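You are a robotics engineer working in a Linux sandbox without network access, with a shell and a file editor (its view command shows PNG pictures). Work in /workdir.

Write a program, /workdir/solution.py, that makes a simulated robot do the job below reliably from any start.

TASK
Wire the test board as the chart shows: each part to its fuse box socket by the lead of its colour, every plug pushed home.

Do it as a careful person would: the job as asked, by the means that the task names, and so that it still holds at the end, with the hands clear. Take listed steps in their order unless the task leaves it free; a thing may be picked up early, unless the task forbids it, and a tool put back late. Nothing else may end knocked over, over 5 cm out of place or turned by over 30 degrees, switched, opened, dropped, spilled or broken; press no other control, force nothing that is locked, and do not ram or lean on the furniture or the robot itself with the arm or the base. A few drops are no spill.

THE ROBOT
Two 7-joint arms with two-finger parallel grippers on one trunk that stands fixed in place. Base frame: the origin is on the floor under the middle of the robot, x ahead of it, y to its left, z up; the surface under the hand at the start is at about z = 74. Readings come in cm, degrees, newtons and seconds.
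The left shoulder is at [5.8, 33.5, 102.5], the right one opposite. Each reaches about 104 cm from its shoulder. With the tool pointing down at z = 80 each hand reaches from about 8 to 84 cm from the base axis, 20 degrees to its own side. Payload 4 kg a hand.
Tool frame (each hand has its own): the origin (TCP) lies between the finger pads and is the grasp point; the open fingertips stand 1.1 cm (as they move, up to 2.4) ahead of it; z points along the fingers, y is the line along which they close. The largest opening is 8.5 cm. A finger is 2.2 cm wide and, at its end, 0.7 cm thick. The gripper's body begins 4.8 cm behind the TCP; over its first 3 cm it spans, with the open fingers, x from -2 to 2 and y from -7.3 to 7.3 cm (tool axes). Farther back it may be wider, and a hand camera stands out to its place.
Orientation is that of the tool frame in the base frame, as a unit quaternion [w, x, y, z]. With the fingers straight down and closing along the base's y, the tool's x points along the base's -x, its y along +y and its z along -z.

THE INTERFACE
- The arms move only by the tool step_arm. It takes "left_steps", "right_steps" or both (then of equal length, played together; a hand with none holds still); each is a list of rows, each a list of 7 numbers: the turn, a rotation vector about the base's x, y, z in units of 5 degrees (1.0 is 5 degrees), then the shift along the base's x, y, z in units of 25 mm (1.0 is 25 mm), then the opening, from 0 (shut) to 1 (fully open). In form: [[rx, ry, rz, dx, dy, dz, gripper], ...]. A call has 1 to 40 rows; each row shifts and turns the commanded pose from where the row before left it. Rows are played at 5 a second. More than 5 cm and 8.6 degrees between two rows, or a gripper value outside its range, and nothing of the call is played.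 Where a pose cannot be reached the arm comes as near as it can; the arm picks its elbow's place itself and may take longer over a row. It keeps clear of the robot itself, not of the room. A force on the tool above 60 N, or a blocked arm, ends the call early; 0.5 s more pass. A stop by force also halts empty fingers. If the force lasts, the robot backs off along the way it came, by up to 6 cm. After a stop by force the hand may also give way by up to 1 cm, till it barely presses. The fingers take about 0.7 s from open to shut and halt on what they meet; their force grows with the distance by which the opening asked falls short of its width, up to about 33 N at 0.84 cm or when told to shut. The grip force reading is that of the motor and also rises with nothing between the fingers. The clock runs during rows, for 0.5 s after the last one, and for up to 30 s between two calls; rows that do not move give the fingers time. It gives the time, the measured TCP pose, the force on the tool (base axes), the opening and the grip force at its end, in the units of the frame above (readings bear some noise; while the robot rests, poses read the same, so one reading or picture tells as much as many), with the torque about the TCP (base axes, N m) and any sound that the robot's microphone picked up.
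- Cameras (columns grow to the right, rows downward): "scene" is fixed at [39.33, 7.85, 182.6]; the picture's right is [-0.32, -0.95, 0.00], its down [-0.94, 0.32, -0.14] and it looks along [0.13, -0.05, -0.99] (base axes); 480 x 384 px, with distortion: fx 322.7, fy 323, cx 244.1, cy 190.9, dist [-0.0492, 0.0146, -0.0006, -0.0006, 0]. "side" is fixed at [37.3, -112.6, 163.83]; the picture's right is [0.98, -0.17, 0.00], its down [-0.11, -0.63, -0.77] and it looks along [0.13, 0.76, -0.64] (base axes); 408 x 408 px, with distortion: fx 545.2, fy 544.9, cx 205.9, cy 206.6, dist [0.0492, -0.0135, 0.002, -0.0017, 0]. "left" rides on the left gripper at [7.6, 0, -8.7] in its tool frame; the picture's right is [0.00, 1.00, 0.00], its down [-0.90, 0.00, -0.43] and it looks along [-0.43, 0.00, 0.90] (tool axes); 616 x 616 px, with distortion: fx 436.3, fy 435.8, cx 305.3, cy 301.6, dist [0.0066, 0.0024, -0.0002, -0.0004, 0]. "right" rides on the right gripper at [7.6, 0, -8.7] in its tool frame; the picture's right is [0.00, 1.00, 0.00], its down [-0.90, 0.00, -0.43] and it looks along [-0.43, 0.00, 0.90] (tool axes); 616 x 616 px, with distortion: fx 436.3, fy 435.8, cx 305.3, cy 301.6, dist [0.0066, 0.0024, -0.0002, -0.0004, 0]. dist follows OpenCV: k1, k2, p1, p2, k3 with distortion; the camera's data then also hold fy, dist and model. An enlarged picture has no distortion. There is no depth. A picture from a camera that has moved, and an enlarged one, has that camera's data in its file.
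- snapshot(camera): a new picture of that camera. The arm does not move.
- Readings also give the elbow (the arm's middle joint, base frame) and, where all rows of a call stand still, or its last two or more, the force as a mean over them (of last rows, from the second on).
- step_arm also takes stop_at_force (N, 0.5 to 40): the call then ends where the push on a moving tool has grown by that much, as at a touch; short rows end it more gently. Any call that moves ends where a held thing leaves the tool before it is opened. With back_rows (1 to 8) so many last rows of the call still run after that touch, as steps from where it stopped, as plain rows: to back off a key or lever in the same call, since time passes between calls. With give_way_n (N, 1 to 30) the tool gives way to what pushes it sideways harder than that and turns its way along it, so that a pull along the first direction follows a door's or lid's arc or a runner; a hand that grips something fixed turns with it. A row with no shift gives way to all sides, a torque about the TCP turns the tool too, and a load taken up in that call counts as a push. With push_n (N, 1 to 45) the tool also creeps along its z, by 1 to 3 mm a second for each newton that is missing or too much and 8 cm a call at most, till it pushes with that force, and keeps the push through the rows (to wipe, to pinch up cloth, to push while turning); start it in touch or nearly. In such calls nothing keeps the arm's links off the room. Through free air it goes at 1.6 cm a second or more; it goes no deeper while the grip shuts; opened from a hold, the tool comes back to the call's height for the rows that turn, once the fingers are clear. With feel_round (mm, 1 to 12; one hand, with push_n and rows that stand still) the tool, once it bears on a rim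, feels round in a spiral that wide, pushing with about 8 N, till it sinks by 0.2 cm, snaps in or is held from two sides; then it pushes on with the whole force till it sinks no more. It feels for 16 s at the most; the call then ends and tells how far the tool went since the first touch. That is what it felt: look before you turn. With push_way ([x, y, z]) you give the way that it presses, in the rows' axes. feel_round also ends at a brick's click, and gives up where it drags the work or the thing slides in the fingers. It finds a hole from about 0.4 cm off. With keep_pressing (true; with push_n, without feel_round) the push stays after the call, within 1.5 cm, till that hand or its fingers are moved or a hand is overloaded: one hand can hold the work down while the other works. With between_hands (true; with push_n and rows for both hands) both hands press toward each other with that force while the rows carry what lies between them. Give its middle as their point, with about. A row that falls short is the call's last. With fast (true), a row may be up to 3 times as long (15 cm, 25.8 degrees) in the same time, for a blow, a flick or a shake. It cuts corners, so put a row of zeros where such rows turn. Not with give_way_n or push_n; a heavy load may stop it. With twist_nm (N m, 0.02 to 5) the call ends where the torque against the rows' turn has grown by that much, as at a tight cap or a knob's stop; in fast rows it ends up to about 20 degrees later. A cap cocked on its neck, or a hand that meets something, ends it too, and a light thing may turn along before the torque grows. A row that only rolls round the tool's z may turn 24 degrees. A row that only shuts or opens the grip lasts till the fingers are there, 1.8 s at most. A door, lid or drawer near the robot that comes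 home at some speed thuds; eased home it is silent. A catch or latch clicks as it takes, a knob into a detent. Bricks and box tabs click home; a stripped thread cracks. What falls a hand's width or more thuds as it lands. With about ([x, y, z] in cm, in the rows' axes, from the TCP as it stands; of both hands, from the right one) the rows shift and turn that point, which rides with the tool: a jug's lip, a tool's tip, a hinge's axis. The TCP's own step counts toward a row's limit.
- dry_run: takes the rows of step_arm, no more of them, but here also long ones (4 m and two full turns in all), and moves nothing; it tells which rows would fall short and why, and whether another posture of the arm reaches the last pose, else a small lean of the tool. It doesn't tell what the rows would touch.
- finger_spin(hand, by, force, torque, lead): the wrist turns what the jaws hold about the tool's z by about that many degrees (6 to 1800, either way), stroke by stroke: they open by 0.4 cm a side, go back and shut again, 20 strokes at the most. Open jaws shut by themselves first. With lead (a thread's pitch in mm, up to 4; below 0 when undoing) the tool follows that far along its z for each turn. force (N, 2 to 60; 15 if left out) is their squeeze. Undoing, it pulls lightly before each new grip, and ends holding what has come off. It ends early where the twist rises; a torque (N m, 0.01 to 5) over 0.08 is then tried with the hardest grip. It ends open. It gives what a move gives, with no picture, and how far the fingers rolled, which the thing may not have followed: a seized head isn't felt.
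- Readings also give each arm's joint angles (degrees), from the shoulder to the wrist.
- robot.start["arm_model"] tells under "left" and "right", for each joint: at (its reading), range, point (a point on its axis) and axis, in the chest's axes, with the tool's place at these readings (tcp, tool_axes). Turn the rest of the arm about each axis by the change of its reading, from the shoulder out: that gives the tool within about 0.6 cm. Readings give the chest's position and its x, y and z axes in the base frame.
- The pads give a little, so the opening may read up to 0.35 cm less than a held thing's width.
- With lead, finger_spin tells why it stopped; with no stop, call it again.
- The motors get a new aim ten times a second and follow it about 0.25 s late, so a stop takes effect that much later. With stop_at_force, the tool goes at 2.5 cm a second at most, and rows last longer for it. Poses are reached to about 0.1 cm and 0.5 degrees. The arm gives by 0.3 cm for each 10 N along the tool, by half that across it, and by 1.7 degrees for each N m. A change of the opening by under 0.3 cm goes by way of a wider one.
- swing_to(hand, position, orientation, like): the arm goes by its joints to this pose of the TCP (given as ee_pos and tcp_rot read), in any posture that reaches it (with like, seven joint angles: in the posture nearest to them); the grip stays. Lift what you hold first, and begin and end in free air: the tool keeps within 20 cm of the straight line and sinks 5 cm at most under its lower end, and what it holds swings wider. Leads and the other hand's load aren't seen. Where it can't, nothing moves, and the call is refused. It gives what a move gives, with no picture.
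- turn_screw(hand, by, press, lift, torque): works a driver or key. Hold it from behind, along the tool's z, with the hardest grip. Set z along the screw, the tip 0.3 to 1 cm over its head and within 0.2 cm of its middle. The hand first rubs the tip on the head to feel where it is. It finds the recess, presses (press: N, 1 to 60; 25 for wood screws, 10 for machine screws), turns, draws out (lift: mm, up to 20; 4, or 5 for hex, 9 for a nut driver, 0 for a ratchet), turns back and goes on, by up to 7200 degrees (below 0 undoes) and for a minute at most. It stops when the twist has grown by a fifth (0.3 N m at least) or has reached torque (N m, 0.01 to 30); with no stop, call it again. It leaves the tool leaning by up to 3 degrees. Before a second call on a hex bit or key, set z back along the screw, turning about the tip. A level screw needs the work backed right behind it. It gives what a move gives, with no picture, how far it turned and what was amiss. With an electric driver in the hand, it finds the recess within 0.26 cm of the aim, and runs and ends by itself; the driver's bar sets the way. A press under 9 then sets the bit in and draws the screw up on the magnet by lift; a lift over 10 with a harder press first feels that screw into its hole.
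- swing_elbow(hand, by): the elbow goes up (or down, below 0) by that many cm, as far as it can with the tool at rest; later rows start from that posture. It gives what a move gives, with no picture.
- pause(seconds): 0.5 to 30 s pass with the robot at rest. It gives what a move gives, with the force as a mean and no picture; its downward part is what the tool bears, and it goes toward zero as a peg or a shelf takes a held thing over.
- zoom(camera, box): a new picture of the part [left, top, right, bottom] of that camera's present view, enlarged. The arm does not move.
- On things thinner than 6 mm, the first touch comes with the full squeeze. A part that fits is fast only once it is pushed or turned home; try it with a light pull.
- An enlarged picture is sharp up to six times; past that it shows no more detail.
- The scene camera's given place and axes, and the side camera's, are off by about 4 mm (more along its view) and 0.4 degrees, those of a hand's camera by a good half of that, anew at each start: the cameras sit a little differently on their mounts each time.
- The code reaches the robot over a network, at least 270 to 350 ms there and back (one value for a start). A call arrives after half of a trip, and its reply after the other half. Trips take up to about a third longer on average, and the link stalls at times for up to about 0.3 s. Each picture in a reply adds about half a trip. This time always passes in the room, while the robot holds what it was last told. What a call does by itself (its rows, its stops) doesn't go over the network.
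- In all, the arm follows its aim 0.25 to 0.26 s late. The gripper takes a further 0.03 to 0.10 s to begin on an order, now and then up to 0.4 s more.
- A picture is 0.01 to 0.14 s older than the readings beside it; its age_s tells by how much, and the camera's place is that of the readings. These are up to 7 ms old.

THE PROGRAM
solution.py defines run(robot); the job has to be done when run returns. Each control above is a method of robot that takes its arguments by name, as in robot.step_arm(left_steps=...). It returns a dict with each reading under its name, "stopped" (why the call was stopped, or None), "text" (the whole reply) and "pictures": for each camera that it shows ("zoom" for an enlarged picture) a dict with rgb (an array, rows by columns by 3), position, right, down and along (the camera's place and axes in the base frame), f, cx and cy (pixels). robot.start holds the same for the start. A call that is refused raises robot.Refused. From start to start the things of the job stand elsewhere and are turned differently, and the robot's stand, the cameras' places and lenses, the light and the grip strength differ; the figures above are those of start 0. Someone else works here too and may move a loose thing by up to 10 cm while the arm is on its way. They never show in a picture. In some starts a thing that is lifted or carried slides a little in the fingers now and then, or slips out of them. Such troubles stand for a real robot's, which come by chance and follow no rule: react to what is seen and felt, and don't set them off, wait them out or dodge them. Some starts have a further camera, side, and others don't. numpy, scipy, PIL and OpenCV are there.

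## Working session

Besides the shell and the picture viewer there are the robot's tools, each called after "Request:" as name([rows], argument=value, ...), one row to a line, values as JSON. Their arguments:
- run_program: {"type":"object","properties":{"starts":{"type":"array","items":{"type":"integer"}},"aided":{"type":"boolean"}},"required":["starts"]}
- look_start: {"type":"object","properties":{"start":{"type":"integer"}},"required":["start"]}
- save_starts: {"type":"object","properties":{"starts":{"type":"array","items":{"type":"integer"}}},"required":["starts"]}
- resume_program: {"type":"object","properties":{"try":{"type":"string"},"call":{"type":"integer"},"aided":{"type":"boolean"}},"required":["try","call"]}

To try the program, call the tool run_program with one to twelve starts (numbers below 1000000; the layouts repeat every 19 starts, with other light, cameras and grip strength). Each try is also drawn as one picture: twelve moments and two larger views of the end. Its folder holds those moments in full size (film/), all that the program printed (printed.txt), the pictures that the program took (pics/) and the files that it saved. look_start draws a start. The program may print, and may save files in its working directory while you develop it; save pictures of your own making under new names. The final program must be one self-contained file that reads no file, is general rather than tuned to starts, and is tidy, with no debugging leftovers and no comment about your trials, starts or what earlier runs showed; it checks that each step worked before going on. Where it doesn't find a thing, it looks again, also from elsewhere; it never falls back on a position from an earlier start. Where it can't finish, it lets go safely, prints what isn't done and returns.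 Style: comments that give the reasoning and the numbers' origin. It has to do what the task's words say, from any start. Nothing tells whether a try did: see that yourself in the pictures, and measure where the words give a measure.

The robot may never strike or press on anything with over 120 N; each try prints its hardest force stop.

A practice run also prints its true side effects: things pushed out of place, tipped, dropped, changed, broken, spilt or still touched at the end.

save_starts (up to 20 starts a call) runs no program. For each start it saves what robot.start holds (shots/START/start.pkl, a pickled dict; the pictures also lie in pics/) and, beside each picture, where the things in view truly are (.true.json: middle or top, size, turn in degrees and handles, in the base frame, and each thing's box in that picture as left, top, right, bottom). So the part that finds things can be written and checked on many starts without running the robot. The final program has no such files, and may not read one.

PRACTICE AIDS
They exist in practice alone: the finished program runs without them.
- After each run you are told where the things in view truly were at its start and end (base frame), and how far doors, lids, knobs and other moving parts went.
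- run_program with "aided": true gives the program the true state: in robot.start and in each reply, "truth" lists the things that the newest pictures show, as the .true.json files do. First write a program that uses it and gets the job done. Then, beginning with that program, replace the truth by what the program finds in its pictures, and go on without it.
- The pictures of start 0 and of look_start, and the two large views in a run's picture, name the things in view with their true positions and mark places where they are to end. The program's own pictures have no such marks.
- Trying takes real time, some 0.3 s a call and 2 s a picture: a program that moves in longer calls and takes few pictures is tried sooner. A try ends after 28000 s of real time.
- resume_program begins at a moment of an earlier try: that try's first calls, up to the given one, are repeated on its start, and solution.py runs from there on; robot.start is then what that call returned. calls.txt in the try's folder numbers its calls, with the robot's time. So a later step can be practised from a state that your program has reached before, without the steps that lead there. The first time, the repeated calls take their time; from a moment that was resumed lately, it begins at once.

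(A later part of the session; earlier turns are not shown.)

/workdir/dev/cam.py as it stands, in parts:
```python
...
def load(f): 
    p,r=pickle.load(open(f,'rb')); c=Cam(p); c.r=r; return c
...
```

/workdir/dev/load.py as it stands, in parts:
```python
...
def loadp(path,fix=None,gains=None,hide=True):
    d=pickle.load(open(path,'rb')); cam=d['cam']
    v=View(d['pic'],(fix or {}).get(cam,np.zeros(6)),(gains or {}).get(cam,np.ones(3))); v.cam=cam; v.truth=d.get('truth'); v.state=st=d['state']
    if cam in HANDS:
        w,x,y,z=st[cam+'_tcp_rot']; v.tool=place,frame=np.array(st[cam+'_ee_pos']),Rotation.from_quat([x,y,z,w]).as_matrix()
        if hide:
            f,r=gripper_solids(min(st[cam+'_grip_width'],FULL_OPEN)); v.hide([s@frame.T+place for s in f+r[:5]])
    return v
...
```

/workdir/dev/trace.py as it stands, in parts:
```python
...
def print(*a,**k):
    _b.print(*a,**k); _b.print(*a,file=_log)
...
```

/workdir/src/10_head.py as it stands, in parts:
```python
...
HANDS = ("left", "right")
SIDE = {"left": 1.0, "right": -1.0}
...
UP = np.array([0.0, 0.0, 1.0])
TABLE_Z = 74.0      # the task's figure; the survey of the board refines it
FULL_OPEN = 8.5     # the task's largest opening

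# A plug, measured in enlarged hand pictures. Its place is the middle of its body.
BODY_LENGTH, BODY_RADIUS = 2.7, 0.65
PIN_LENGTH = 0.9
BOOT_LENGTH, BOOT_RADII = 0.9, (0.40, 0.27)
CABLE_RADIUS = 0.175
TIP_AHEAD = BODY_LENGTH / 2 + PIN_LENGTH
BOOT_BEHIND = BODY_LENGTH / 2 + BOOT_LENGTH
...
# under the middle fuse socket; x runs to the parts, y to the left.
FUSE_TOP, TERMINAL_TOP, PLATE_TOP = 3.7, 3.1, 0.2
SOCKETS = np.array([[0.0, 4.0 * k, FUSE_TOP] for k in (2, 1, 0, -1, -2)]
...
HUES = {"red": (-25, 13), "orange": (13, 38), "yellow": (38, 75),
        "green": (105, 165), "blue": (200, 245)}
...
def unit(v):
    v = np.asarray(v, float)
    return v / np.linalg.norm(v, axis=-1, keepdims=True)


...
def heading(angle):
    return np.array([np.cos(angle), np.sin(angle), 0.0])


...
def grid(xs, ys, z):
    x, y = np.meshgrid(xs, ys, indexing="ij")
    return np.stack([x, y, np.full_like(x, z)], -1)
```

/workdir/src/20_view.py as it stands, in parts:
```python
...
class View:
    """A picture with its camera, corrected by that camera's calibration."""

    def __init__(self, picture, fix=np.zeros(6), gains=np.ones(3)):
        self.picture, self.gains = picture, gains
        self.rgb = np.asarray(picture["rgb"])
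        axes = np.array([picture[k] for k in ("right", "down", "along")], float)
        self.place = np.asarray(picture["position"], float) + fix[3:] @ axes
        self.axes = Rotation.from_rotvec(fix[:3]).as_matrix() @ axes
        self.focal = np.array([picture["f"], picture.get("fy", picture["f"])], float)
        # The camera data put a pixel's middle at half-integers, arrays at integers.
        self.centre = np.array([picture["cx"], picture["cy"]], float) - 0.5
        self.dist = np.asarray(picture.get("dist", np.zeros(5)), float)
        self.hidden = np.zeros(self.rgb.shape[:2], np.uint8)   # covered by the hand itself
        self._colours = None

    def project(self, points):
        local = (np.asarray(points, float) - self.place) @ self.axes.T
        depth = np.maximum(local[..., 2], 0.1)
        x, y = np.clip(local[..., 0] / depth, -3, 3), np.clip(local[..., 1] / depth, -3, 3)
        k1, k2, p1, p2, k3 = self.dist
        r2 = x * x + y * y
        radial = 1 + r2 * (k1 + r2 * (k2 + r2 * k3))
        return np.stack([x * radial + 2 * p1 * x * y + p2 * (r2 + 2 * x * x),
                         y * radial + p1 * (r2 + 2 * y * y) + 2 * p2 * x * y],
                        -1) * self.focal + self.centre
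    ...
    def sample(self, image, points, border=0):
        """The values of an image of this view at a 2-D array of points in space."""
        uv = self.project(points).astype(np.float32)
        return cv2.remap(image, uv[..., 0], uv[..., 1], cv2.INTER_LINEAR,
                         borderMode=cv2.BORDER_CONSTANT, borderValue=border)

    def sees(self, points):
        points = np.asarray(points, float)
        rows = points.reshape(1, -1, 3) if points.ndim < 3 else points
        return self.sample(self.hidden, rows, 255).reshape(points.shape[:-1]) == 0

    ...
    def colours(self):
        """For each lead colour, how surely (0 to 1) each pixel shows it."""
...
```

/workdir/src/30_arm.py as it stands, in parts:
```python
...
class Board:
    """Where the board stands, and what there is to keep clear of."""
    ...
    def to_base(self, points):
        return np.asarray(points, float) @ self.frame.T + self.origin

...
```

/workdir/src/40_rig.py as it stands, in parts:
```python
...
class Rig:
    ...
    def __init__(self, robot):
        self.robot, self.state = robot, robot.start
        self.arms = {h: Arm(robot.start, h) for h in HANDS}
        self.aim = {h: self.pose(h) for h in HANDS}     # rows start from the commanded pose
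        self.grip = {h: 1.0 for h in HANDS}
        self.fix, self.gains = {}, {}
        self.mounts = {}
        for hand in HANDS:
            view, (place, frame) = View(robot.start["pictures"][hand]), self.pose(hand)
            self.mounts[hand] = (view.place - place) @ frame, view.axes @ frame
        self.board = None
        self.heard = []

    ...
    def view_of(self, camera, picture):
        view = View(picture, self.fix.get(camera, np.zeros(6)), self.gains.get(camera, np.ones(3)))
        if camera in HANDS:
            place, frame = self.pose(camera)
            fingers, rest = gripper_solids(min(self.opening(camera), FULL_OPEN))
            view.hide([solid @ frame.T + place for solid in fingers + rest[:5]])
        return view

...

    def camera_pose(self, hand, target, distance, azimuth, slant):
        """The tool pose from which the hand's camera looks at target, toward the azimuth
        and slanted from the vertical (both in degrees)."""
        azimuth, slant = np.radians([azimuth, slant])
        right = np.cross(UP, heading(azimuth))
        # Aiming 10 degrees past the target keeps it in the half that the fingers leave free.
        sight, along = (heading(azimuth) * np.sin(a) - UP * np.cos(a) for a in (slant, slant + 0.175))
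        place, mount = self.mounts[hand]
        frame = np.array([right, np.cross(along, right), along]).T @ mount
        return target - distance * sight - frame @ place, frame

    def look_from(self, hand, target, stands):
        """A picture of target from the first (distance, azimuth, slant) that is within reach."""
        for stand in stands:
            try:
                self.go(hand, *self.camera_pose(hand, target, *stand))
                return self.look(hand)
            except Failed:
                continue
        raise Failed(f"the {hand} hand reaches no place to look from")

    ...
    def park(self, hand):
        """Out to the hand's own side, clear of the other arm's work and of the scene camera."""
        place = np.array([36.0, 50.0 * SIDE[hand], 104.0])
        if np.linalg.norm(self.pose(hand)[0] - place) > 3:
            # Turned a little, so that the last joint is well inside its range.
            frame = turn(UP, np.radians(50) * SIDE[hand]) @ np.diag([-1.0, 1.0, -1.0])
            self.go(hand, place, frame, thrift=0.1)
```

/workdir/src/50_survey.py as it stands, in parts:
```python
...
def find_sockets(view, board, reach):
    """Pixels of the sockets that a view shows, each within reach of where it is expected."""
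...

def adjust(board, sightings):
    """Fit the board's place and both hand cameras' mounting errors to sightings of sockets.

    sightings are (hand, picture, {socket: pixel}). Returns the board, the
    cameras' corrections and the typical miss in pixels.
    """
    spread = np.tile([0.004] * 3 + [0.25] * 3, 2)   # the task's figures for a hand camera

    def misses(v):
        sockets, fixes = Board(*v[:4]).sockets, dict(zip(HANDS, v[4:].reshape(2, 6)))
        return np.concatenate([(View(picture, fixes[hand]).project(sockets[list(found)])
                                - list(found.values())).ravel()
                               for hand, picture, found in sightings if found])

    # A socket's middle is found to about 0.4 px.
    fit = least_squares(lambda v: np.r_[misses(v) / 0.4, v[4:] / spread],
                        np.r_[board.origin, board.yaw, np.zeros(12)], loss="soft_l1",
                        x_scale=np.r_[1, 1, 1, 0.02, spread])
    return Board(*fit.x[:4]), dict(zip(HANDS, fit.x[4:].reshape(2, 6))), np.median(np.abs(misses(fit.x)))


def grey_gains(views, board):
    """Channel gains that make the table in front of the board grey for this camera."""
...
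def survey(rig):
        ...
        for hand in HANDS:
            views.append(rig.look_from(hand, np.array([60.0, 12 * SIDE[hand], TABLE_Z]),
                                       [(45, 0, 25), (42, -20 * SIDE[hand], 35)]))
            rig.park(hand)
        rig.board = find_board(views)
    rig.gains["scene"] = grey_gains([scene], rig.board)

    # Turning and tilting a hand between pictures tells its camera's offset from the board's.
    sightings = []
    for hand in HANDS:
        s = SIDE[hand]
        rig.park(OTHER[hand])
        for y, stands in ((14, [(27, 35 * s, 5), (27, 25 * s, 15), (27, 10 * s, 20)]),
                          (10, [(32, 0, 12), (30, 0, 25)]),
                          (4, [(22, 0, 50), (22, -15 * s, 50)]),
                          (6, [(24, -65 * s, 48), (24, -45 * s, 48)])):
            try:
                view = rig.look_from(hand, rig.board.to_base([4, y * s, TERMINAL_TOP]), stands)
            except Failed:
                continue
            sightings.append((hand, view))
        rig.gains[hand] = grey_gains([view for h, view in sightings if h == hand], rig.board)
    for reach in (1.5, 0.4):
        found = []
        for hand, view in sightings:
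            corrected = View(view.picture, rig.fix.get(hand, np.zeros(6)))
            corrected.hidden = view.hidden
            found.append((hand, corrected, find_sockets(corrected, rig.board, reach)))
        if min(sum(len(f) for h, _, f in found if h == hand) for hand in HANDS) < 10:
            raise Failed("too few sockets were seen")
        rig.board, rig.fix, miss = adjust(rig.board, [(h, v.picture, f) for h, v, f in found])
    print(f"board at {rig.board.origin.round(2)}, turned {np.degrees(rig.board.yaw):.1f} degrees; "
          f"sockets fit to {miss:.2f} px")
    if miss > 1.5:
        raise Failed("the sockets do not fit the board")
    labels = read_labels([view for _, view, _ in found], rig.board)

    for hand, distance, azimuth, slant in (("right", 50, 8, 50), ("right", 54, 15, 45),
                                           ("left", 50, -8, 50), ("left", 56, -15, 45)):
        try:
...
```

View /workdir/v/m.png

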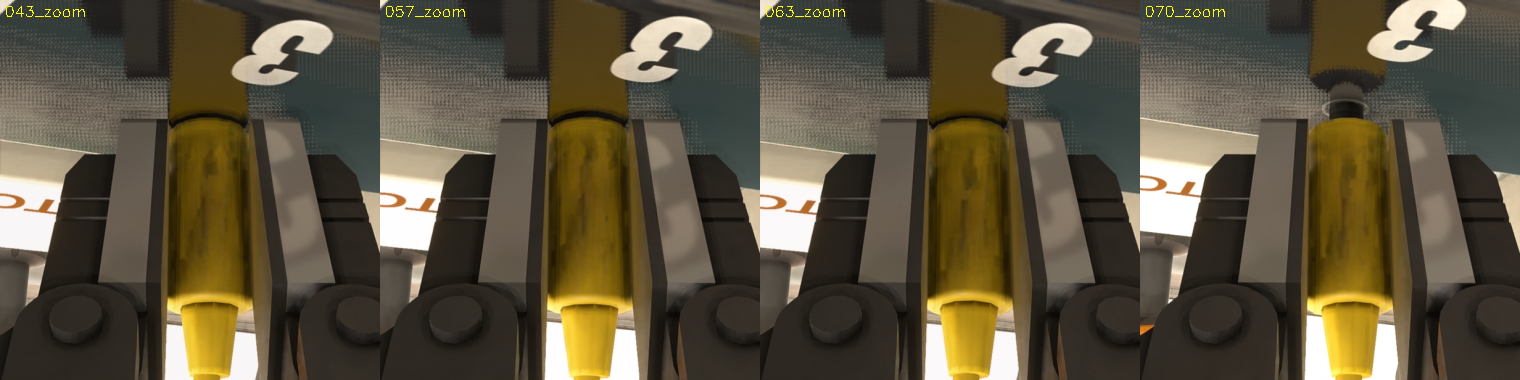

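```bash
cd /workdir
python3 - <<'EOF'
p='/workdir/src/10_head.py'; s=open(p).read()
s=s.replace("FUSE_TOP, TERMINAL_TOP, PLATE_TOP = 3.7, 3.1, 0.2","FUSE_TOP, TERMINAL_TOP, PLATE_TOP = 3.6, 3.0, 0.2")
s=s.replace('''FULL_OPEN = 8.5     # the task's largest opening
''','''FULL_OPEN = 8.5     # the task's largest opening
# A hand camera's place and axes (right, down, along) in the tool frame: the
# task's figures, with one more digit from the pictures' camera data.
CAMERA_AT = np.array([7.57, 0.0, -8.68])
CAMERA_AXES = np.array([[0.0, 1.0, 0.0], [-0.9024, 0.0, -0.4309], [-0.4309, 0.0, 0.9024]])
''')
open(p,'w').write(s)

p='/workdir/src/20_view.py'; s=open(p).read()
s=s.replace('''    """A picture with its camera, corrected by that camera's calibration."""

    def __init__(self, picture, fix=np.zeros(6), gains=np.ones(3)):
        self.picture, self.gains = picture, gains
        self.rgb = np.asarray(picture["rgb"])
        axes = np.array([picture[k] for k in ("right", "down", "along")], float)
        self.place = np.asarray(picture["position"], float) + fix[3:] @ axes
        self.axes = Rotation.from_rotvec(fix[:3]).as_matrix() @ axes
''','''    """A picture with its camera, corrected by that camera's calibration.

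    fix holds the camera's turn and shift on its mount, then the shift of its
    given place in the base frame.
    """

    def __init__(self, picture, fix=np.zeros(9), gains=np.ones(3)):
        self.picture, self.gains = picture, gains
        self.rgb = np.asarray(picture["rgb"])
        axes = np.array([picture[k] for k in ("right", "down", "along")], float)
        place = np.asarray(picture["position"], float) - fix[6:]
        self.place = place + fix[3:6] @ axes
        self.axes = Rotation.from_rotvec(fix[:3]).as_matrix() @ axes
        # For a hand camera this is the tool's pose, with less noise than its reading.
        frame = Rotation.from_matrix(axes.T @ CAMERA_AXES).as_matrix()
        self.tool = place - frame @ CAMERA_AT, frame
''')
open(p,'w').write(s)

p='/workdir/src/40_rig.py'; s=open(p).read()
a=s.index("        self.mounts = {}"); b=s.index("        self.board = None")
s=s[:a]+s[b:]
s=s.replace("self.fix.get(camera, np.zeros(6))","self.fix.get(camera, np.zeros(9))")
s=s.replace('''            place, frame = self.pose(camera)
            fingers, rest''','''            place, frame = view.tool
            fingers, rest''')
s=s.replace('''        place, mount = self.mounts[hand]
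        frame = np.array([right, np.cross(along, right), along]).T @ mount
        return target - distance * sight - frame @ place, frame''','''        frame = np.array([right, np.cross(along, right), along]).T @ CAMERA_AXES
        return target - distance * sight - frame @ CAMERA_AT, frame''')
s=s.replace("def camera_pose(self, hand, target,","def camera_pose(self, target,").replace("self.camera_pose(hand, target,","self.camera_pose(target,")
s=s.replace("place = np.array([36.0, 50.0 * SIDE[hand], 104.0])","place = np.array([34.0, 56.0 * SIDE[hand], 114.0])")
s=s.replace('''"""Out to the hand's own side, clear of the other arm's work and of the scene camera."""''','''"""Up and out to the hand's own side, clear of the other arm's work."""''')
open(p,'w').write(s)

p='/workdir/src/50_survey.py'; s=open(p).read()
s=s.replace('''def adjust(board, sightings):''','''def adjust(board, sightings, shifts):''')
s=s.replace('''    sightings are (hand, picture, {socket: pixel}). Returns the board, the
    cameras' corrections and the typical miss in pixels.
    """''','''    sightings are (hand, picture, {socket: pixel}), and shifts tell how far each
    camera's given place is off in the base frame. Returns the board, the
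    cameras' corrections and the typical miss in pixels.
    """''')
s=s.replace('''    def misses(v):
        sockets, fixes = Board(*v[:4]).sockets, dict(zip(HANDS, v[4:].reshape(2, 6)))
        return np.concatenate([(View(picture, fixes[hand]).project''','''    def fixes(v):
        return {hand: np.r_[mount, shifts[hand]] for hand, mount in zip(HANDS, v[4:].reshape(2, 6))}

    def misses(v):
        sockets = Board(*v[:4]).sockets
        return np.concatenate([(View(picture, fixes(v)[hand]).project''')
s=s.replace("    # A socket's middle is found to about 0.4 px.","    # A socket's middle is found to about 0.2 px.").replace("misses(v) / 0.4","misses(v) / 0.2")
s=s.replace("dict(zip(HANDS, fit.x[4:].reshape(2, 6))), np.median","fixes(fit.x), np.median")
s=s.replace('''    sightings = []
    for hand in HANDS:
        s = SIDE[hand]
''','''    sightings, shifts = [], {}
    for hand in HANDS:
        s, offsets = SIDE[hand], []
''')
s=s.replace('''            sightings.append((hand, view))
''','''            sightings.append((hand, view))
            offsets.append(view.tool[0] - rig.pose(hand)[0])
''')
s=s.replace('''for h, view in sightings if h == hand], rig.board)
''','''for h, view in sightings if h == hand], rig.board)
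        shifts[hand] = np.mean(offsets, axis=0)
''')
s=s.replace("rig.fix.get(hand, np.zeros(6))","rig.fix.get(hand, np.zeros(9))")
s=s.replace("for h, v, f in found])\n    print","for h, v, f in found], shifts)\n    print")
open(p,'w').write(s)

p='/workdir/dev/load.py'; s=open(p).read()
s=s.replace("get(cam,np.zeros(6))","get(cam,np.zeros(9))")
s=s.replace("v.tool=place,frame=np.array(st[cam+'_ee_pos']),Rotation.from_quat([x,y,z,w]).as_matrix()","v.read=np.array(st[cam+'_ee_pos']),Rotation.from_quat([x,y,z,w]).as_matrix(); place,frame=v.tool")
s+='''
def calib(run,b):
    fs=sorted(glob.glob(f'/workdir/runs/{run}/p*.pkl')); vs=[loadp(f) for f in fs[1:9]]; b=Board(*b); fix={}
    shifts={h:np.mean([v.tool[0]-v.read[0] for v in vs if v.cam==h],0) for h in HANDS}
    for reach in (1.5,.4):
        vs=[loadp(f,fix) for f in fs[1:9]]
        b,fix,miss=adjust(b,[(v.cam,v.picture,find_sockets(v,b,reach)) for v in vs],shifts)
    gains={h:grey_gains([v for v in vs if v.cam==h],b) for h in HANDS}
    print(run,b.origin,'yaw %.2f miss %.2f'%(np.degrees(b.yaw),miss))
    return b,fix,gains,fs
'''
open(p,'w').write(s)
EOF
cat > src/60_leads.py <<'EOF'
# ---------------------------------------------------------------- leads and plugs

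class Plug:
    """Where a plug is: the middle of its body and the direction of its pin."""

    def __init__(self, place, axis):
        self.place, self.axis = np.asarray(place, float), unit(axis)
        self.tip = self.place + TIP_AHEAD * self.axis
        self.tail = self.place - BOOT_BEHIND * self.axis

    def carried(self, place, frame):
        """From the frame of a tool with this pose to the base frame."""
        return Plug(frame @ self.place + place, frame @ self.axis)

    def held(self, place, frame):
        """From the base frame to that of a tool with this pose."""
        return Plug((self.place - place) @ frame, self.axis @ frame)

    def turned_solid(self, *profile):
        """The corners of a round solid about the axis, given as (place along it, radius)."""
        across = unit(np.cross(self.axis, np.eye(3)[np.abs(self.axis).argmin()]))
        angles = np.linspace(0, 2 * np.pi, 24, endpoint=False)[:, None]
        ring = np.cos(angles) * across + np.sin(angles) * np.cross(self.axis, across)
        return np.vstack([self.place + along * self.axis + radius * ring for along, radius in profile])

    def solids(self):
        """The coloured parts: the body, with edges rounded by 0.12 cm, and the boot."""
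        half, r = BODY_LENGTH / 2, BODY_RADIUS
        return [self.turned_solid((half, r - 0.12), (half - 0.12, r), (0.12 - half, r), (-half, r - 0.12)),
                self.turned_solid((-half, BOOT_RADII[0]), (-BOOT_BEHIND, BOOT_RADII[1]))]


def outside(view, pixels, solids):
    """How many pixels each of these lies outside the solids' outline (below 0: inside)."""
    distances = []
    for corners in solids:
        uv = view.project(corners)
        hull = uv[cv2.convexHull(uv.astype(np.float32), returnPoints=False)[:, 0]]
        normals = unit((np.roll(hull, -1, 0) - hull) @ [[0, -1], [1, 0]])
        distances.append((pixels @ normals.T - (hull * normals).sum(1)).max(1))
    return np.min(distances, axis=0)


class Outline:
    """The pixels round a plug in one view, to compare with the outline of a pose."""

    def __init__(self, view, colour, plug, margin=0.6):
        self.view = view
        self.scale = view.focal[0] / ((plug.place - view.place) @ view.axes[2])     # pixels per cm
        uv = view.project(np.vstack(plug.solids()))
        low = np.maximum(uv.min(0) - margin * self.scale, 0).astype(int)
        high = np.minimum(uv.max(0) + margin * self.scale, view.rgb.shape[1::-1]).astype(int)
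        stride = max(1, int(self.scale / 16))
        pixels = np.mgrid[low[0]:max(low[0], high[0]):stride,
                          low[1]:max(low[1], high[1]):stride].reshape(2, -1).T
        at = pixels[:, 1], pixels[:, 0]
        others = sum(sureness for name, sureness in view.colours().items() if name != colour)
        cable = plug.turned_solid((0.1 - BOOT_BEHIND, 0.3), (-BOOT_BEHIND - 1.5, 1.0))
        # What the hand, another lead or the plug's own cable covers says nothing either way.
        telling = ((outside(view, pixels, plug.solids()) < margin * self.scale) & (view.hidden[at] == 0)
                   & (others[at] < 0.3) & (outside(view, pixels, [cable]) > 0))
        self.pixels, self.seen = pixels[telling], view.colours()[colour][at][telling]
        self.area = (stride / self.scale) ** 2      # cm^2 for each pixel

    def misses(self, plug, swell):
        """swell is how many cm blur and glare make the coloured patch larger all round."""
        gap = outside(self.view, self.pixels, plug.solids()) / self.scale - swell
        model = 0.5 - 0.5 * np.tanh(gap / max(0.05, 0.9 / self.scale))
        return (model - self.seen) * np.sqrt(self.area)

    def agreement(self, plug):
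        """The coloured area inside the outline less that round it, as a share of a whole plug's."""
        gap = outside(self.view, self.pixels, plug.solids()) / self.scale
        return (self.seen[gap < 0].sum() - 0.5 * self.seen[gap > 0.15].sum()) * self.area / 4.0


def fit_plug(views, colour, guess, floor):
    """The pose whose outline fits a loose plug best in these views, and its worst agreement."""
    def pose(v):
        return Plug(v[:3], heading(v[3]) * np.cos(v[4]) + UP * np.sin(v[4]))

    def misses(v):
        # Unless the pictures say otherwise, the plug lies level on what is under it.
        lying = [(v[2] - floor - BODY_RADIUS) / 0.15, v[4] / 0.08, *(v[5:] / 0.05)]
        return np.concatenate([lying] + [outline.misses(pose(v), swell) / 0.05
                                         for outline, swell in zip(outlines, v[5:])])

    v = np.r_[guess.place, np.arctan2(guess.axis[1], guess.axis[0]), np.arcsin(guess.axis[2]), [0.0] * len(views)]
    for margin in (0.8, 0.4):
        outlines = [Outline(view, colour, pose(v), margin) for view in views]
        v = least_squares(misses, v, x_scale=0.1, max_nfev=8, ftol=1e-3).x
    return pose(v), min(outline.agreement(pose(v)) for outline in outlines)


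class LeadMap:
    """The leads as seen from above, in the board's frame, on whatever they lie on."""

    CELL = 0.125
    XS, YS = np.arange(-28, 14.5, CELL), np.arange(-66, 66, CELL)

    def __init__(self, views, board, height=CABLE_RADIUS):
        self.board = board
        self.points = board.to_base(grid(self.XS, self.YS, 0.0))
        self.points[..., 2] = board.floor(self.points) + height
        self.masks = {colour: np.max([v.sample(v.colours()[colour], self.points) for v in views], axis=0) > 0.45
                      for colour in HUES}

    def thick_spots(self, colour):
        """Rough poses of the patches of a colour that are too thick to be cable."""
        # Closing fills the glint that runs along a plug.
        mask = cv2.morphologyEx(self.masks[colour].astype(np.uint8), cv2.MORPH_CLOSE, np.ones((3, 3), np.uint8))
        depth = cv2.distanceTransform(mask, cv2.DIST_L2, 5) * self.CELL
        count, labels = cv2.connectedComponents((depth > 0.7 * BODY_RADIUS).astype(np.uint8))
        for i in range(1, count):
            core = self.points[labels == i]
            if 0.25 < len(core) * self.CELL ** 2 < 5:
                yield core.mean(0), np.linalg.eigh(np.cov(core.T))[1][:, 2]

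    def lying_on(self, colour):
        """The other leads that hide a stretch of this one, and so lie on top of it."""
        count, labels, stats, _ = cv2.connectedComponentsWithStats(self.masks[colour].astype(np.uint8))
        near = np.ones((5, 5), np.uint8)
        pieces = [cv2.dilate((labels == i).astype(np.uint8), near) > 0
                  for i in range(1, count) if stats[i, 4] * self.CELL ** 2 > 0.4]
        return {other for other, mask in self.masks.items()
                if other != colour and sum((piece & mask).any() for piece in pieces) > 1}


def spot_plugs(view, colour, board):
    """The loose plugs of a colour that a view shows whole."""
    standing = [Plug(board.sockets[k] + UP * BODY_LENGTH / 2, -UP).solids()
                for k, filled in board.filled.items() if filled == colour]
    found = []
    for place, along in LeadMap([view], board, BODY_RADIUS).thick_spots(colour):
        if any(outside(view, view.project(place[None]), solids)[0] < 0 for solids in standing):
            continue
        floor = place[2] - BODY_RADIUS
        # The boot, which is coloured, tells the plug's tail from its bare pin.
        plug, agreement = max((fit_plug([view], colour, Plug(place, s * along * [1, 1, 0]), floor) for s in (1, -1)),
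                              key=lambda fit: fit[1])
        if agreement > 0.6 and view.sees(np.array([plug.tip, plug.tail])).all():
            found.append((agreement, plug))
    return [plug for _, plug in sorted(found, key=lambda pair: -pair[0])]


EOF
cat > /tmp/t10.py <<'EOF'
exec(open('/workdir/dev/load.py').read())
_f=fit_plug; log=[]
def fit_plug(*a):
    r=_f(*a); log.append(round(r[1],2)); return r
for run,b in {'008_start10':(56.8,-10.1,73.9,0),'008_start15':(52,0,74.1,0),'008_start8':(52,-4.9,74,0)}.items():
    b,fix,gains,fs=calib(run,b)
    vs=[loadp(f,fix,gains) for f in fs[-7:-3]]
    t=time.time(); m=LeadMap(vs,b); print({c:m.lying_on(c) for c in HUES},time.time()-t)
    for v in vs:
        T=[t for t in (v.truth['things'] if isinstance(v.truth,dict) else v.truth) if 'plug' in t['name']]
        for c in HUES:
            log.clear(); t0=time.time()
            ps=spot_plugs(v,c,b); t0=time.time()-t0
            for p in ps:
                t=min([t for t in T if t['name'].startswith(c)] or [dict(centre=[0,0,0],yaw=0)],key=lambda t:np.linalg.norm(p.place-t['centre']))
                d=p.place-t['centre']; 
                print('  ',v.cam[0],c[:3],p.place,'err along %.2f across %.2f z %.2f yaw %.0f'%(d@p.axis,d@np.cross(UP,p.axis),d[2],(np.degrees(np.arctan2(p.axis[1],p.axis[0]))-t['yaw']+90+180)%360-180),log,'%.1fs'%t0)
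            if log and not ps: print('   rejected',c,log)
EOF
python3 /tmp/t10.py
```

```text
008_start10 [ 56.9  -10.    74.05] yaw 0.01 miss 0.15
{'red': set(), 'orange': set(), 'yellow': set(), 'green': set(), 'blue': set()} 0.514955997467041
   l ora [37.91 23.14 74.71] err along -0.06 across -0.02 z 0.11 yaw 1 [np.float64(1.07), np.float64(0.96)] 0.2s
   l yel [48.98 33.97 74.71] err along -0.13 across 0.02 z 0.11 yaw 1 [np.float64(1.02), np.float64(0.92), np.float64(0.67), np.float64(0.67)] 0.3s
   l blu [43.93 32.8  74.72] err along -0.10 across -0.04 z 0.12 yaw 1 [np.float64(1.02), np.float64(0.91)] 0.2s
   l red [35.67 -4.8  74.68] err along -0.11 across -0.07 z 0.08 yaw 179 [np.float64(1.06), np.float64(0.94)] 0.2s
   l ora [ 36.68 -11.07  74.7 ] err along -0.02 across -0.02 z 0.10 yaw -2 [np.float64(1.11), np.float64(1.0), np.float64(1.01), np.float64(1.0)] 0.3s
   l yel [49.37 -0.26 74.71] err along -0.03 across -0.03 z 0.11 yaw -1 [np.float64(0.86), np.float64(0.95)] 0.2s
   l gre [50.29 -8.18 74.67] err along -0.18 across 0.02 z 0.07 yaw 178 [np.float64(0.91), np.float64(0.81)] 0.2s
   l blu [41.36 -1.4  74.7 ] err along -0.01 across 0.06 z 0.10 yaw -1 [np.float64(0.93), np.float64(1.03)] 0.2s
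   r red [ 35.31 -39.01  74.67] err along -0.09 across -0.09 z 0.07 yaw 180 [np.float64(0.93), np.float64(1.05)] 0.2s
   r gre [ 50.87 -42.31  74.68] err along -0.09 across -0.03 z 0.08 yaw -180 [np.float64(0.82), np.float64(0.91)] 0.2s
   r red [35.64 -4.78 74.69] err along -0.08 across -0.04 z 0.09 yaw 179 [np.float64(1.04), np.float64(1.13), np.float64(1.14), np.float64(1.04)] 0.3s
   r red [ 35.35 -39.04  74.7 ] err along -0.05 across -0.06 z 0.10 yaw -180 [np.float64(1.04), np.float64(1.13), np.float64(1.14), np.float64(1.04)] 0.3s
   r ora [ 36.66 -11.04  74.67] err along -0.07 across -0.04 z 0.07 yaw -2 [np.float64(0.98), np.float64(1.1)] 0.2s
   r yel [49.36 -0.17 74.66] err along -0.13 across -0.04 z 0.06 yaw -0 [np.float64(0.95), np.float64(1.02)] 0.2s
   r gre [ 50.88 -42.31  74.69] err along -0.08 across -0.02 z 0.09 yaw 179 [np.float64(0.96), np.float64(0.88), np.float64(0.93), np.float64(1.0)] 0.3s
   r gre [50.25 -8.11 74.7 ] err along -0.11 across 0.05 z 0.10 yaw 179 [np.float64(0.96), np.float64(0.88), np.float64(0.93), np.float64(1.0)] 0.3s
   r blu [41.34 -1.27 74.66] err along -0.13 across 0.03 z 0.06 yaw -0 [np.float64(0.98), np.float64(1.06)] 0.2s
008_start15 [51.89 -0.   74.03] yaw 0.04 miss 0.11
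{'red': set(), 'orange': {'yellow'}, 'yellow': set(), 'green': {'red', 'orange'}, 'blue': set()} 0.516909122467041
   l ora [46.56 38.73 74.69] err along -0.08 across 0.01 z 0.09 yaw -0 [np.float64(0.9), np.float64(1.0)] 0.2s
   l yel [40.54 44.32 74.7 ] err along -0.09 across -0.04 z 0.10 yaw 0 [np.float64(0.91), np.float64(1.02), np.float64(0.69), np.float64(0.7)] 0.3s
   l blu [39.93 30.96 74.69] err along -0.03 across -0.04 z 0.09 yaw 1 [np.float64(0.57), np.float64(0.56), np.float64(0.9), np.float64(1.01), np.float64(0.18), np.float64(0.16)] 0.5s
   l red [ 46.77 -11.96  74.64] err along -0.31 across -0.14 z -0.36 yaw 164 [np.float64(0.91), np.float64(1.03)] 0.2s
   l ora [35.07  6.45 74.68] err along -0.07 across 0.05 z 0.08 yaw -1 [np.float64(1.05), np.float64(0.93)] 0.2s
   l yel [41.74 10.11 74.67] err along -0.01 across 0.04 z 0.07 yaw -1 [np.float64(0.97), np.float64(0.89)] 0.2s
   l gre [43.11 -2.32 74.64] err along -0.11 across 0.00 z -0.06 yaw 177 [np.float64(0.94), np.float64(0.83)] 0.2s
   l blu [32.63 -2.53 74.69] err along 0.03 across 0.04 z 0.09 yaw -0 [np.float64(1.12), np.float64(1.01), np.float64(1.03), np.float64(1.11)] 0.3s
   l blu [39.92 30.95 74.7 ] err along -0.03 across -0.03 z 0.10 yaw 1 [np.float64(1.12), np.float64(1.01), np.float64(1.03), np.float64(1.11)] 0.3s
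   r red [ 46.78 -11.49  74.78] err along 0.06 across 0.06 z -0.22 yaw 168 [np.float64(0.89), np.float64(1.0), np.float64(1.02), np.float64(1.1)] 0.3s
   r red [ 37.39 -44.65  74.68] err along -0.04 across -0.02 z -0.02 yaw -180 [np.float64(0.89), np.float64(1.0), np.float64(1.02), np.float64(1.1)] 0.3s
   r gre [ 46.95 -36.28  74.66] err along -0.02 across -0.05 z -0.04 yaw -178 [np.float64(0.82), np.float64(0.92)] 0.2s
   r red [ 46.83 -11.69  74.72] err along -0.05 across -0.06 z -0.28 yaw 166 [np.float64(0.86), np.float64(0.97)] 0.2s
   r ora [35.07  6.48 74.65] err along -0.10 across 0.04 z 0.05 yaw -1 [np.float64(1.09), np.float64(1.0)] 0.2s
   r yel [41.73 10.19 74.65] err along -0.09 across 0.03 z 0.05 yaw -0 [np.float64(1.03), np.float64(0.97)] 0.2s
   r gre [43.09 -2.22 74.68] err along -0.02 across 0.01 z -0.02 yaw 177 [np.float64(0.97), np.float64(0.86), np.float64(0.82), np.float64(0.82)] 0.3s
   r blu [32.62 -2.53 74.68] err along 0.02 across 0.02 z 0.08 yaw -1 [np.float64(1.09), np.float64(0.97)] 0.2s
008_start8 [51.9  -4.95 74.04] yaw -0.01 miss 0.09
{'red': set(), 'orange': set(), 'yellow': set(), 'green': {'red', 'orange'}, 'blue': set()} 0.4926419258117676
   l ora [41.73 10.24 74.68] err along -0.14 across 0.02 z 0.08 yaw 179 [np.float64(1.05), np.float64(0.95), np.float64(1.11), np.float64(1.04)] 0.3s
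   l ora [40.43 44.35 74.7 ] err along -0.05 across -0.03 z 0.10 yaw 180 [np.float64(1.05), np.float64(0.95), np.float64(1.11), np.float64(1.04)] 0.3s
   l yel [44.76 24.57 74.68] err along -0.03 across -0.06 z 0.08 yaw -0 [np.float64(0.88), np.float64(1.0)] 0.2s
   l blu [38.28 34.21 74.7 ] err along -0.00 across 0.02 z 0.10 yaw 0 [np.float64(0.9), np.float64(1.01)] 0.2s
   l red [39.71 -0.54 74.67] err along -0.04 across -0.01 z 0.07 yaw 179 [np.float64(0.86), np.float64(0.96)] 0.2s
   l ora [41.72 10.24 74.69] err along -0.15 across 0.01 z 0.09 yaw -179 [np.float64(1.02), np.float64(0.92)] 0.2s
   l yel [44.75 24.59 74.7 ] err along -0.01 across -0.05 z 0.10 yaw 1 [np.float64(1.06), np.float64(0.97), np.float64(1.02), np.float64(1.08)] 0.3s
   l yel [43.86 -9.57 74.7 ] err along -0.12 across -0.05 z 0.10 yaw -2 [np.float64(1.06), np.float64(0.97), np.float64(1.02), np.float64(1.08)] 0.3s
   l gre [32.1  -5.98 74.64] err along -0.08 across 0.01 z 0.04 yaw -179 [np.float64(0.87), np.float64(0.97)] 0.2s
   l blu [36.6  -0.04 74.69] err along -0.07 across 0.00 z 0.09 yaw -1 [np.float64(1.04), np.float64(0.93)] 0.2s
   r red [ 31.19 -33.24  74.68] err along -0.14 across -0.08 z 0.08 yaw -179 [np.float64(1.06), np.float64(0.94)] 0.2s
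   r gre [ 33.72 -40.11  74.65] err along -0.09 across 0.02 z 0.05 yaw -180 [np.float64(0.96), np.float64(0.86)] 0.2s
   r red [ 31.2  -33.26  74.7 ] err along -0.11 across -0.07 z 0.10 yaw -179 [np.float64(1.1), np.float64(1.0), np.float64(0.94), np.float64(1.03)] 0.3s
   r red [39.68 -0.52 74.71] err along -0.02 across 0.02 z 0.11 yaw 180 [np.float64(1.1), np.float64(1.0), np.float64(0.94), np.float64(1.03)] 0.3s
   rejected orange [np.float64(0.79), np.float64(0.8)]
   r yel [43.84 -9.59 74.68] err along -0.12 across -0.07 z 0.08 yaw 0 [np.float64(1.0), np.float64(0.91)] 0.2s
   r gre [32.07 -5.88 74.71] err along 0.02 across 0.03 z 0.11 yaw -180 [np.float64(0.94), np.float64(1.05)] 0.2s
   r blu [36.58  0.03 74.66] err along -0.13 across -0.03 z 0.06 yaw -1 [np.float64(1.07), np.float64(0.96)] 0.2s
```

```bash
cd /workdir && cat >> dev/load.py <<'EOF'
COL={'red':(255,0,0),'orange':(255,140,0),'yellow':(255,255,0),'green':(0,200,0),'blue':(40,90,255)}
def show_map(m):
    img=np.zeros(m.points.shape[:2]+(3,),np.uint8)
    for c,k in m.masks.items(): img[k]=COL[c]
    return img[::-1,::-1]
EOF
cat > /tmp/t11.py <<'EOF'
exec(open('/workdir/dev/load.py').read())
out=[]
for run,b in {'008_start10':(56.8,-10.1,73.9,0),'008_start15':(52,0,74.1,0),'008_start8':(52,-4.9,74,0)}.items():
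    b,fix,gains,fs=calib(run,b)
    vs=[loadp(f,fix,gains) for f in fs[-7:-3]]
    out.append(show_map(LeadMap(vs,b)))
cv2.imwrite('/workdir/v/m.png',cv2.resize(np.vstack(out)[...,::-1],None,fx=1.3,fy=1.3,interpolation=0))
EOF
python3 /tmp/t11.py
```

```text
008_start10 [ 56.9  -10.    74.05] yaw 0.01 miss 0.15
008_start15 [51.89 -0.   74.03] yaw 0.04 miss 0.11
008_start8 [51.9  -4.95 74.04] yaw -0.01 miss 0.09
```

View /workdir/v/m.png

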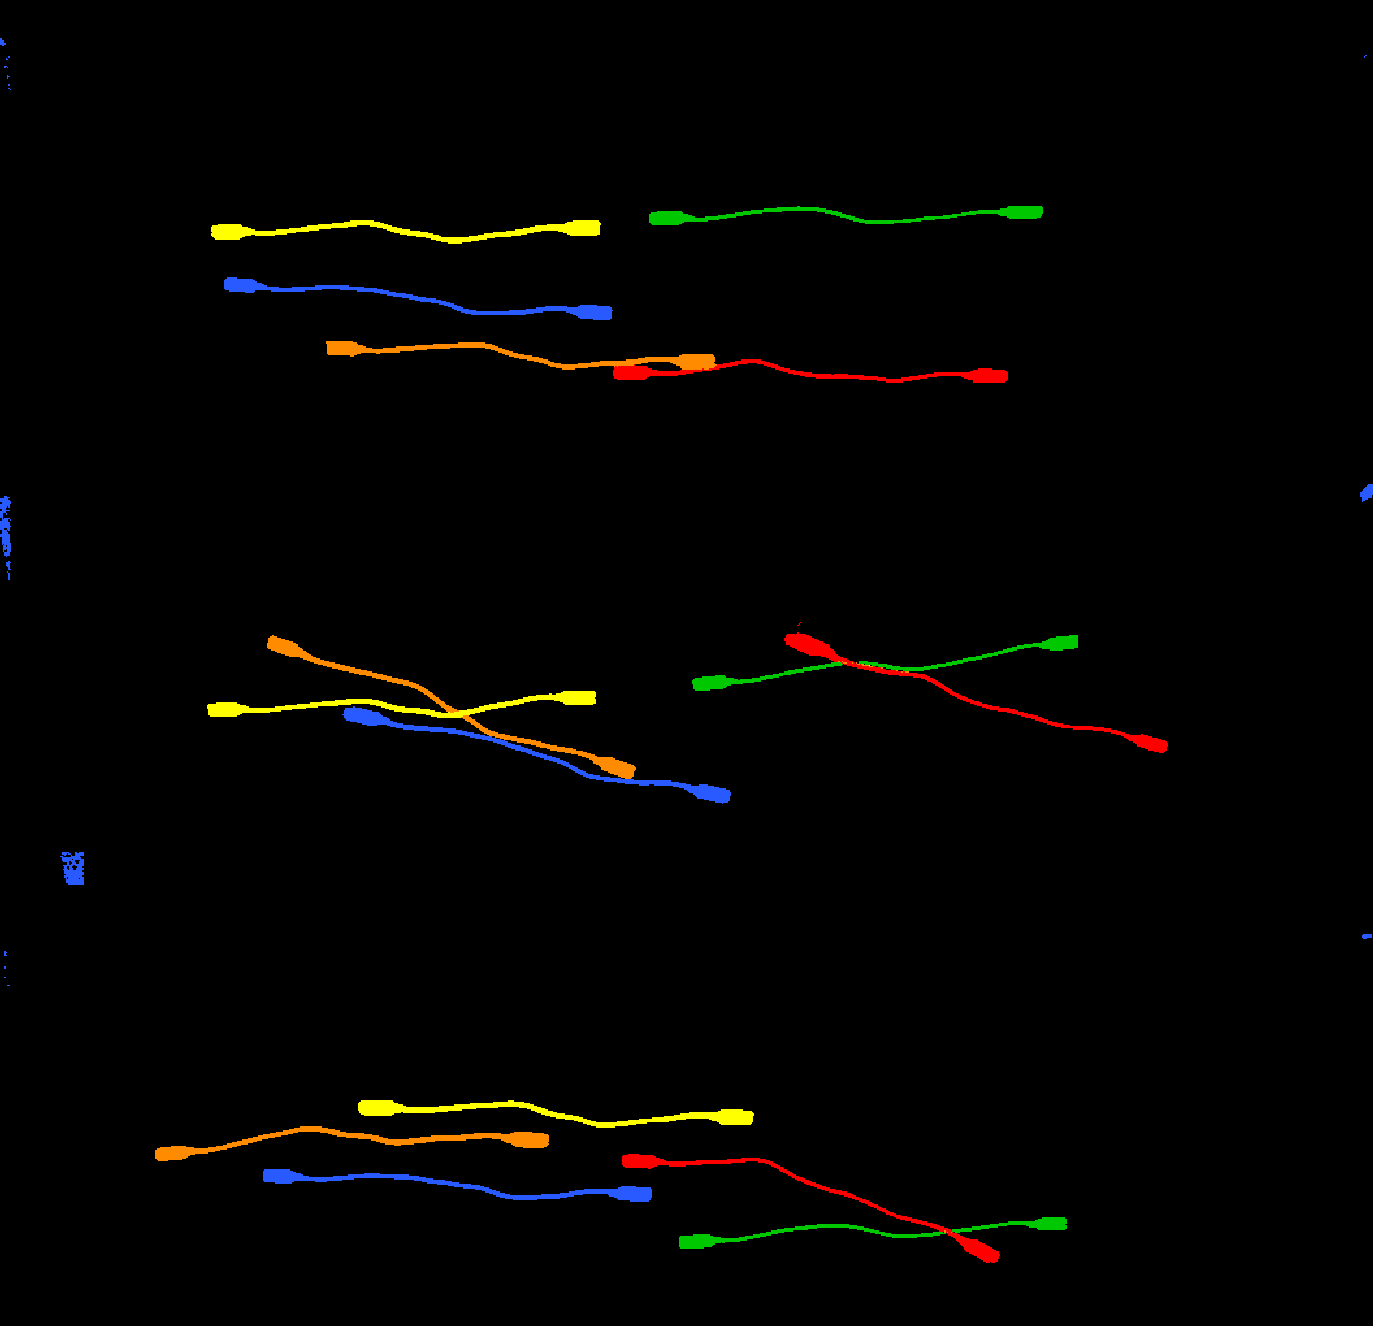

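```bash
cd /workdir && cat dev/e4.py | head -30; head -50 runs/005_start0/printed.txt | cut -c1-170
```

```text
def run(robot):
    b=Bot(robot); b.grip['left']=0
    import io,contextlib
    def go(*a,**k):
        with contextlib.redirect_stdout(io.StringIO()): return b.go('left',*a,**k)
    R0=insert_R(20,55,1); tip_t=np.array([0.76,0,4.03]); hole=np.array([61.8,-5.0,77.6]); a=unit([np.cos(.349),np.sin(.349),0]); s=np.cross([0,0,1],a)
    def tip(): p,R=b.pose('left'); return p+R@tip_t-hole
    for k in range(3):
        go(hole+[0,0,0.5]-R0@tip_t,R0,still=1); print('rep',tip())
    for k in range(2):
        b.call('step_arm',left_steps=[[0]*7]); print('zero',tip())
    for n,(da,ds,tilt) in enumerate([(0,0,0),(0.2,0,0),(-0.2,0,0),(0,0.25,0),(0.32,0,0),(-0.32,0,0),(0,0,6),(0,0,-6),(0,0,12),(0,0,-12),(0.45,0,0)]):
        R=rot(s,tilt)@R0; p0=hole+a*da+s*ds-R@tip_t
        go(p0+[0,0,0.5],R,still=1); t0=tip()
        r=go(p0+[0,0,-1.4],R,cm=0.15,stop_at_force=16)
        print(n,(da,ds,tilt),'from',t0,'to',tip(),'F',r['left_ft_force'],r['stopped'],r.get('heard'),'t',r['t'])
        b.snap('left','z%02d'%n,[230,280,384,470])
        p,R=b.pose('left')
        r=go(p+[0,0,0.6],R,cm=0.1,stop_at_force=5+(n%2)*25)
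        print('    pull',tip(),'F',r['left_ft_force'],r['stopped'],r.get('heard'))
        if n==0:
            for k in range(6):
                r=go(b.pose('left')[0]+[0,0,0.15],R,still=2); print('    pull+',tip(),r['left_mean force'],r.get('heard'))
        r=go(p+[0,0,1.8],R,cm=0.2); print('    out',tip(),r['left_ft_force'],r.get('heard'))
rep [-0.04 -0.03  0.56]
rep [-0.05 -0.01  0.57]
rep [-0.05 -0.02  0.47]
zero [-0.05 -0.02  0.46]
zero [-0.05 -0.02  0.47]
0 (0, 0, 0) from [-0.02  0.03  0.55] to [ 0.08 -0.01 -0.89] F [-2.2, 2.3, 7.9] None snap t 46.9
    pull [ 0.07 -0.02 -0.91] F [1.8, -0.7, -2.0] None None
    pull+ [ 0.07 -0.02 -0.9 ] [0.13, -0.78, -4.9] None
    pull+ [ 0.08 -0.03 -0.75] [-0.21, -1.11, -8.06] None
    pull+ [ 0.05 -0.03 -0.58] [-1.88, -0.93, -8.15] None
    pull+ [ 0.23  0.03 -0.06] [2.64, 0.35, 0.0] pop
    pull+ [-0.07 -0.09 -0.06] [0.09, 0.21, 0.29] None
    pull+ [ 0.05 -0.14  0.06] [0.2, -0.02, -0.54] None
    out [0.08 0.12 0.96] [-0.3, 0.3, -0.4] None
1 (0.2, 0, 0) from [0.29 0.03 0.54] to [ 0.16  0.01 -0.9 ] F [0.1, -0.6, 8.5] None snap t 64.6
    pull [ 0.14  0.02 -0.92] F [2.3, -2.0, 0.0] None None
    out [0.04 0.06 0.92] [-0.5, 0.5, 0.3] pop
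2 (-0.2, 0, 0) from [-0.28 -0.09  0.51] to [-0.   -0.09 -0.9 ] F [-1.8, 1.9, 7.5] None snap t 74.6
    pull [-0.01 -0.07 -0.9 ] F [1.0, 2.0, -1.2] None None
    out [-0.07 -0.12  0.98] [-0.6, 0.6, 0.2] pop
3 (0, 0.25, 0) from [-0.04  0.16  0.47] to [ 0.01  0.01 -0.48] F [-1.4, -4.1, 8.8] None None t 84.5
    pull [ 0.02  0.01 -0.49] F [0.8, -3.8, 1.2] None None
    out [0.01 0.33 1.04] [-0.2, -0.2, -1.1] None
4 (0.32, 0, 0) from [0.28 0.14 0.55] to [ 0.2   0.03 -0.15] F [-1.1, -0.6, -0.2] stopped in row 14 (left hand): the force on the tool changed by as much as was asked; the
    pull [0.33 0.18 0.54] F [-0.2, -0.5, -0.4] None None
    out [ 0.17 -0.02  1.58] [0.4, -1.0, -0.1] None
5 (-0.32, 0, 0) from [-0.31 -0.06  0.42] to [-0.05 -0.08 -0.15] F [-1.6, 2.2, 14.8] None None t 104.2
    pull [-0.01 -0.07 -0.15] F [2.6, -0.1, 8.0] None None
    out [-0.3  -0.1   0.99] [-0.2, -0.6, 0.0] None
6 (0, 0, 6) from [ 0.   -0.05  0.54] to [ 0.35  0.04 -0.35] F [1.6, 1.9, 12.4] None None t 114.3
    pull [ 0.26 -0.   -0.35] F [2.7, 0.7, 4.7] None None
    out [0.11 0.09 0.97] [0.4, -0.1, 0.3] None
7 (0, 0, -6) from [-0.09 -0.09  0.49] to [ 0.51  0.13 -0.39] F [0.1, 2.5, 11.8] None None t 124.4
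    pull [ 0.45  0.13 -0.38] F [2.6, -0.3, 6.0] None None
    out [0.21 0.05 0.98] [0.1, -0.1, 0.3] None
8 (0, 0, 12) from [-0.    0.04  0.62] to [ 0.18  0.1  -0.82] F [-0.6, 2.5, 8.0] None None t 134.8
    pull [ 0.05  0.03 -0.82] F [0.3, 0.1, 0.8] None None
    out [0.12 0.08 0.98] [0.0, 0.0, -0.9] None
9 (0, 0, -12) from [0.08 0.16 0.56] to [-0.03  0.1  -0.37] F [-0.8, 1.0, 0.7] stopped in row 14 (left hand): the force on the tool changed by as much as was asked; the co
    pull [-0.1  -0.03  0.15] F [-0.1, -0.1, -0.2] None None
    out [-0.03  0.1   1.48] [0.1, 0.4, -0.6] None
10 (0.45, 0, 0) from [0.41 0.18 0.47] to [ 0.45  0.05 -0.68] F [-3.1, 2.0, 8.4] None None t 155.7
    pull [ 0.41  0.12 -0.68] F [0.4, -1.8, 1.8] None None
    out [0.47 0.15 1.17] [0.5, -0.1, -0.1] None
```

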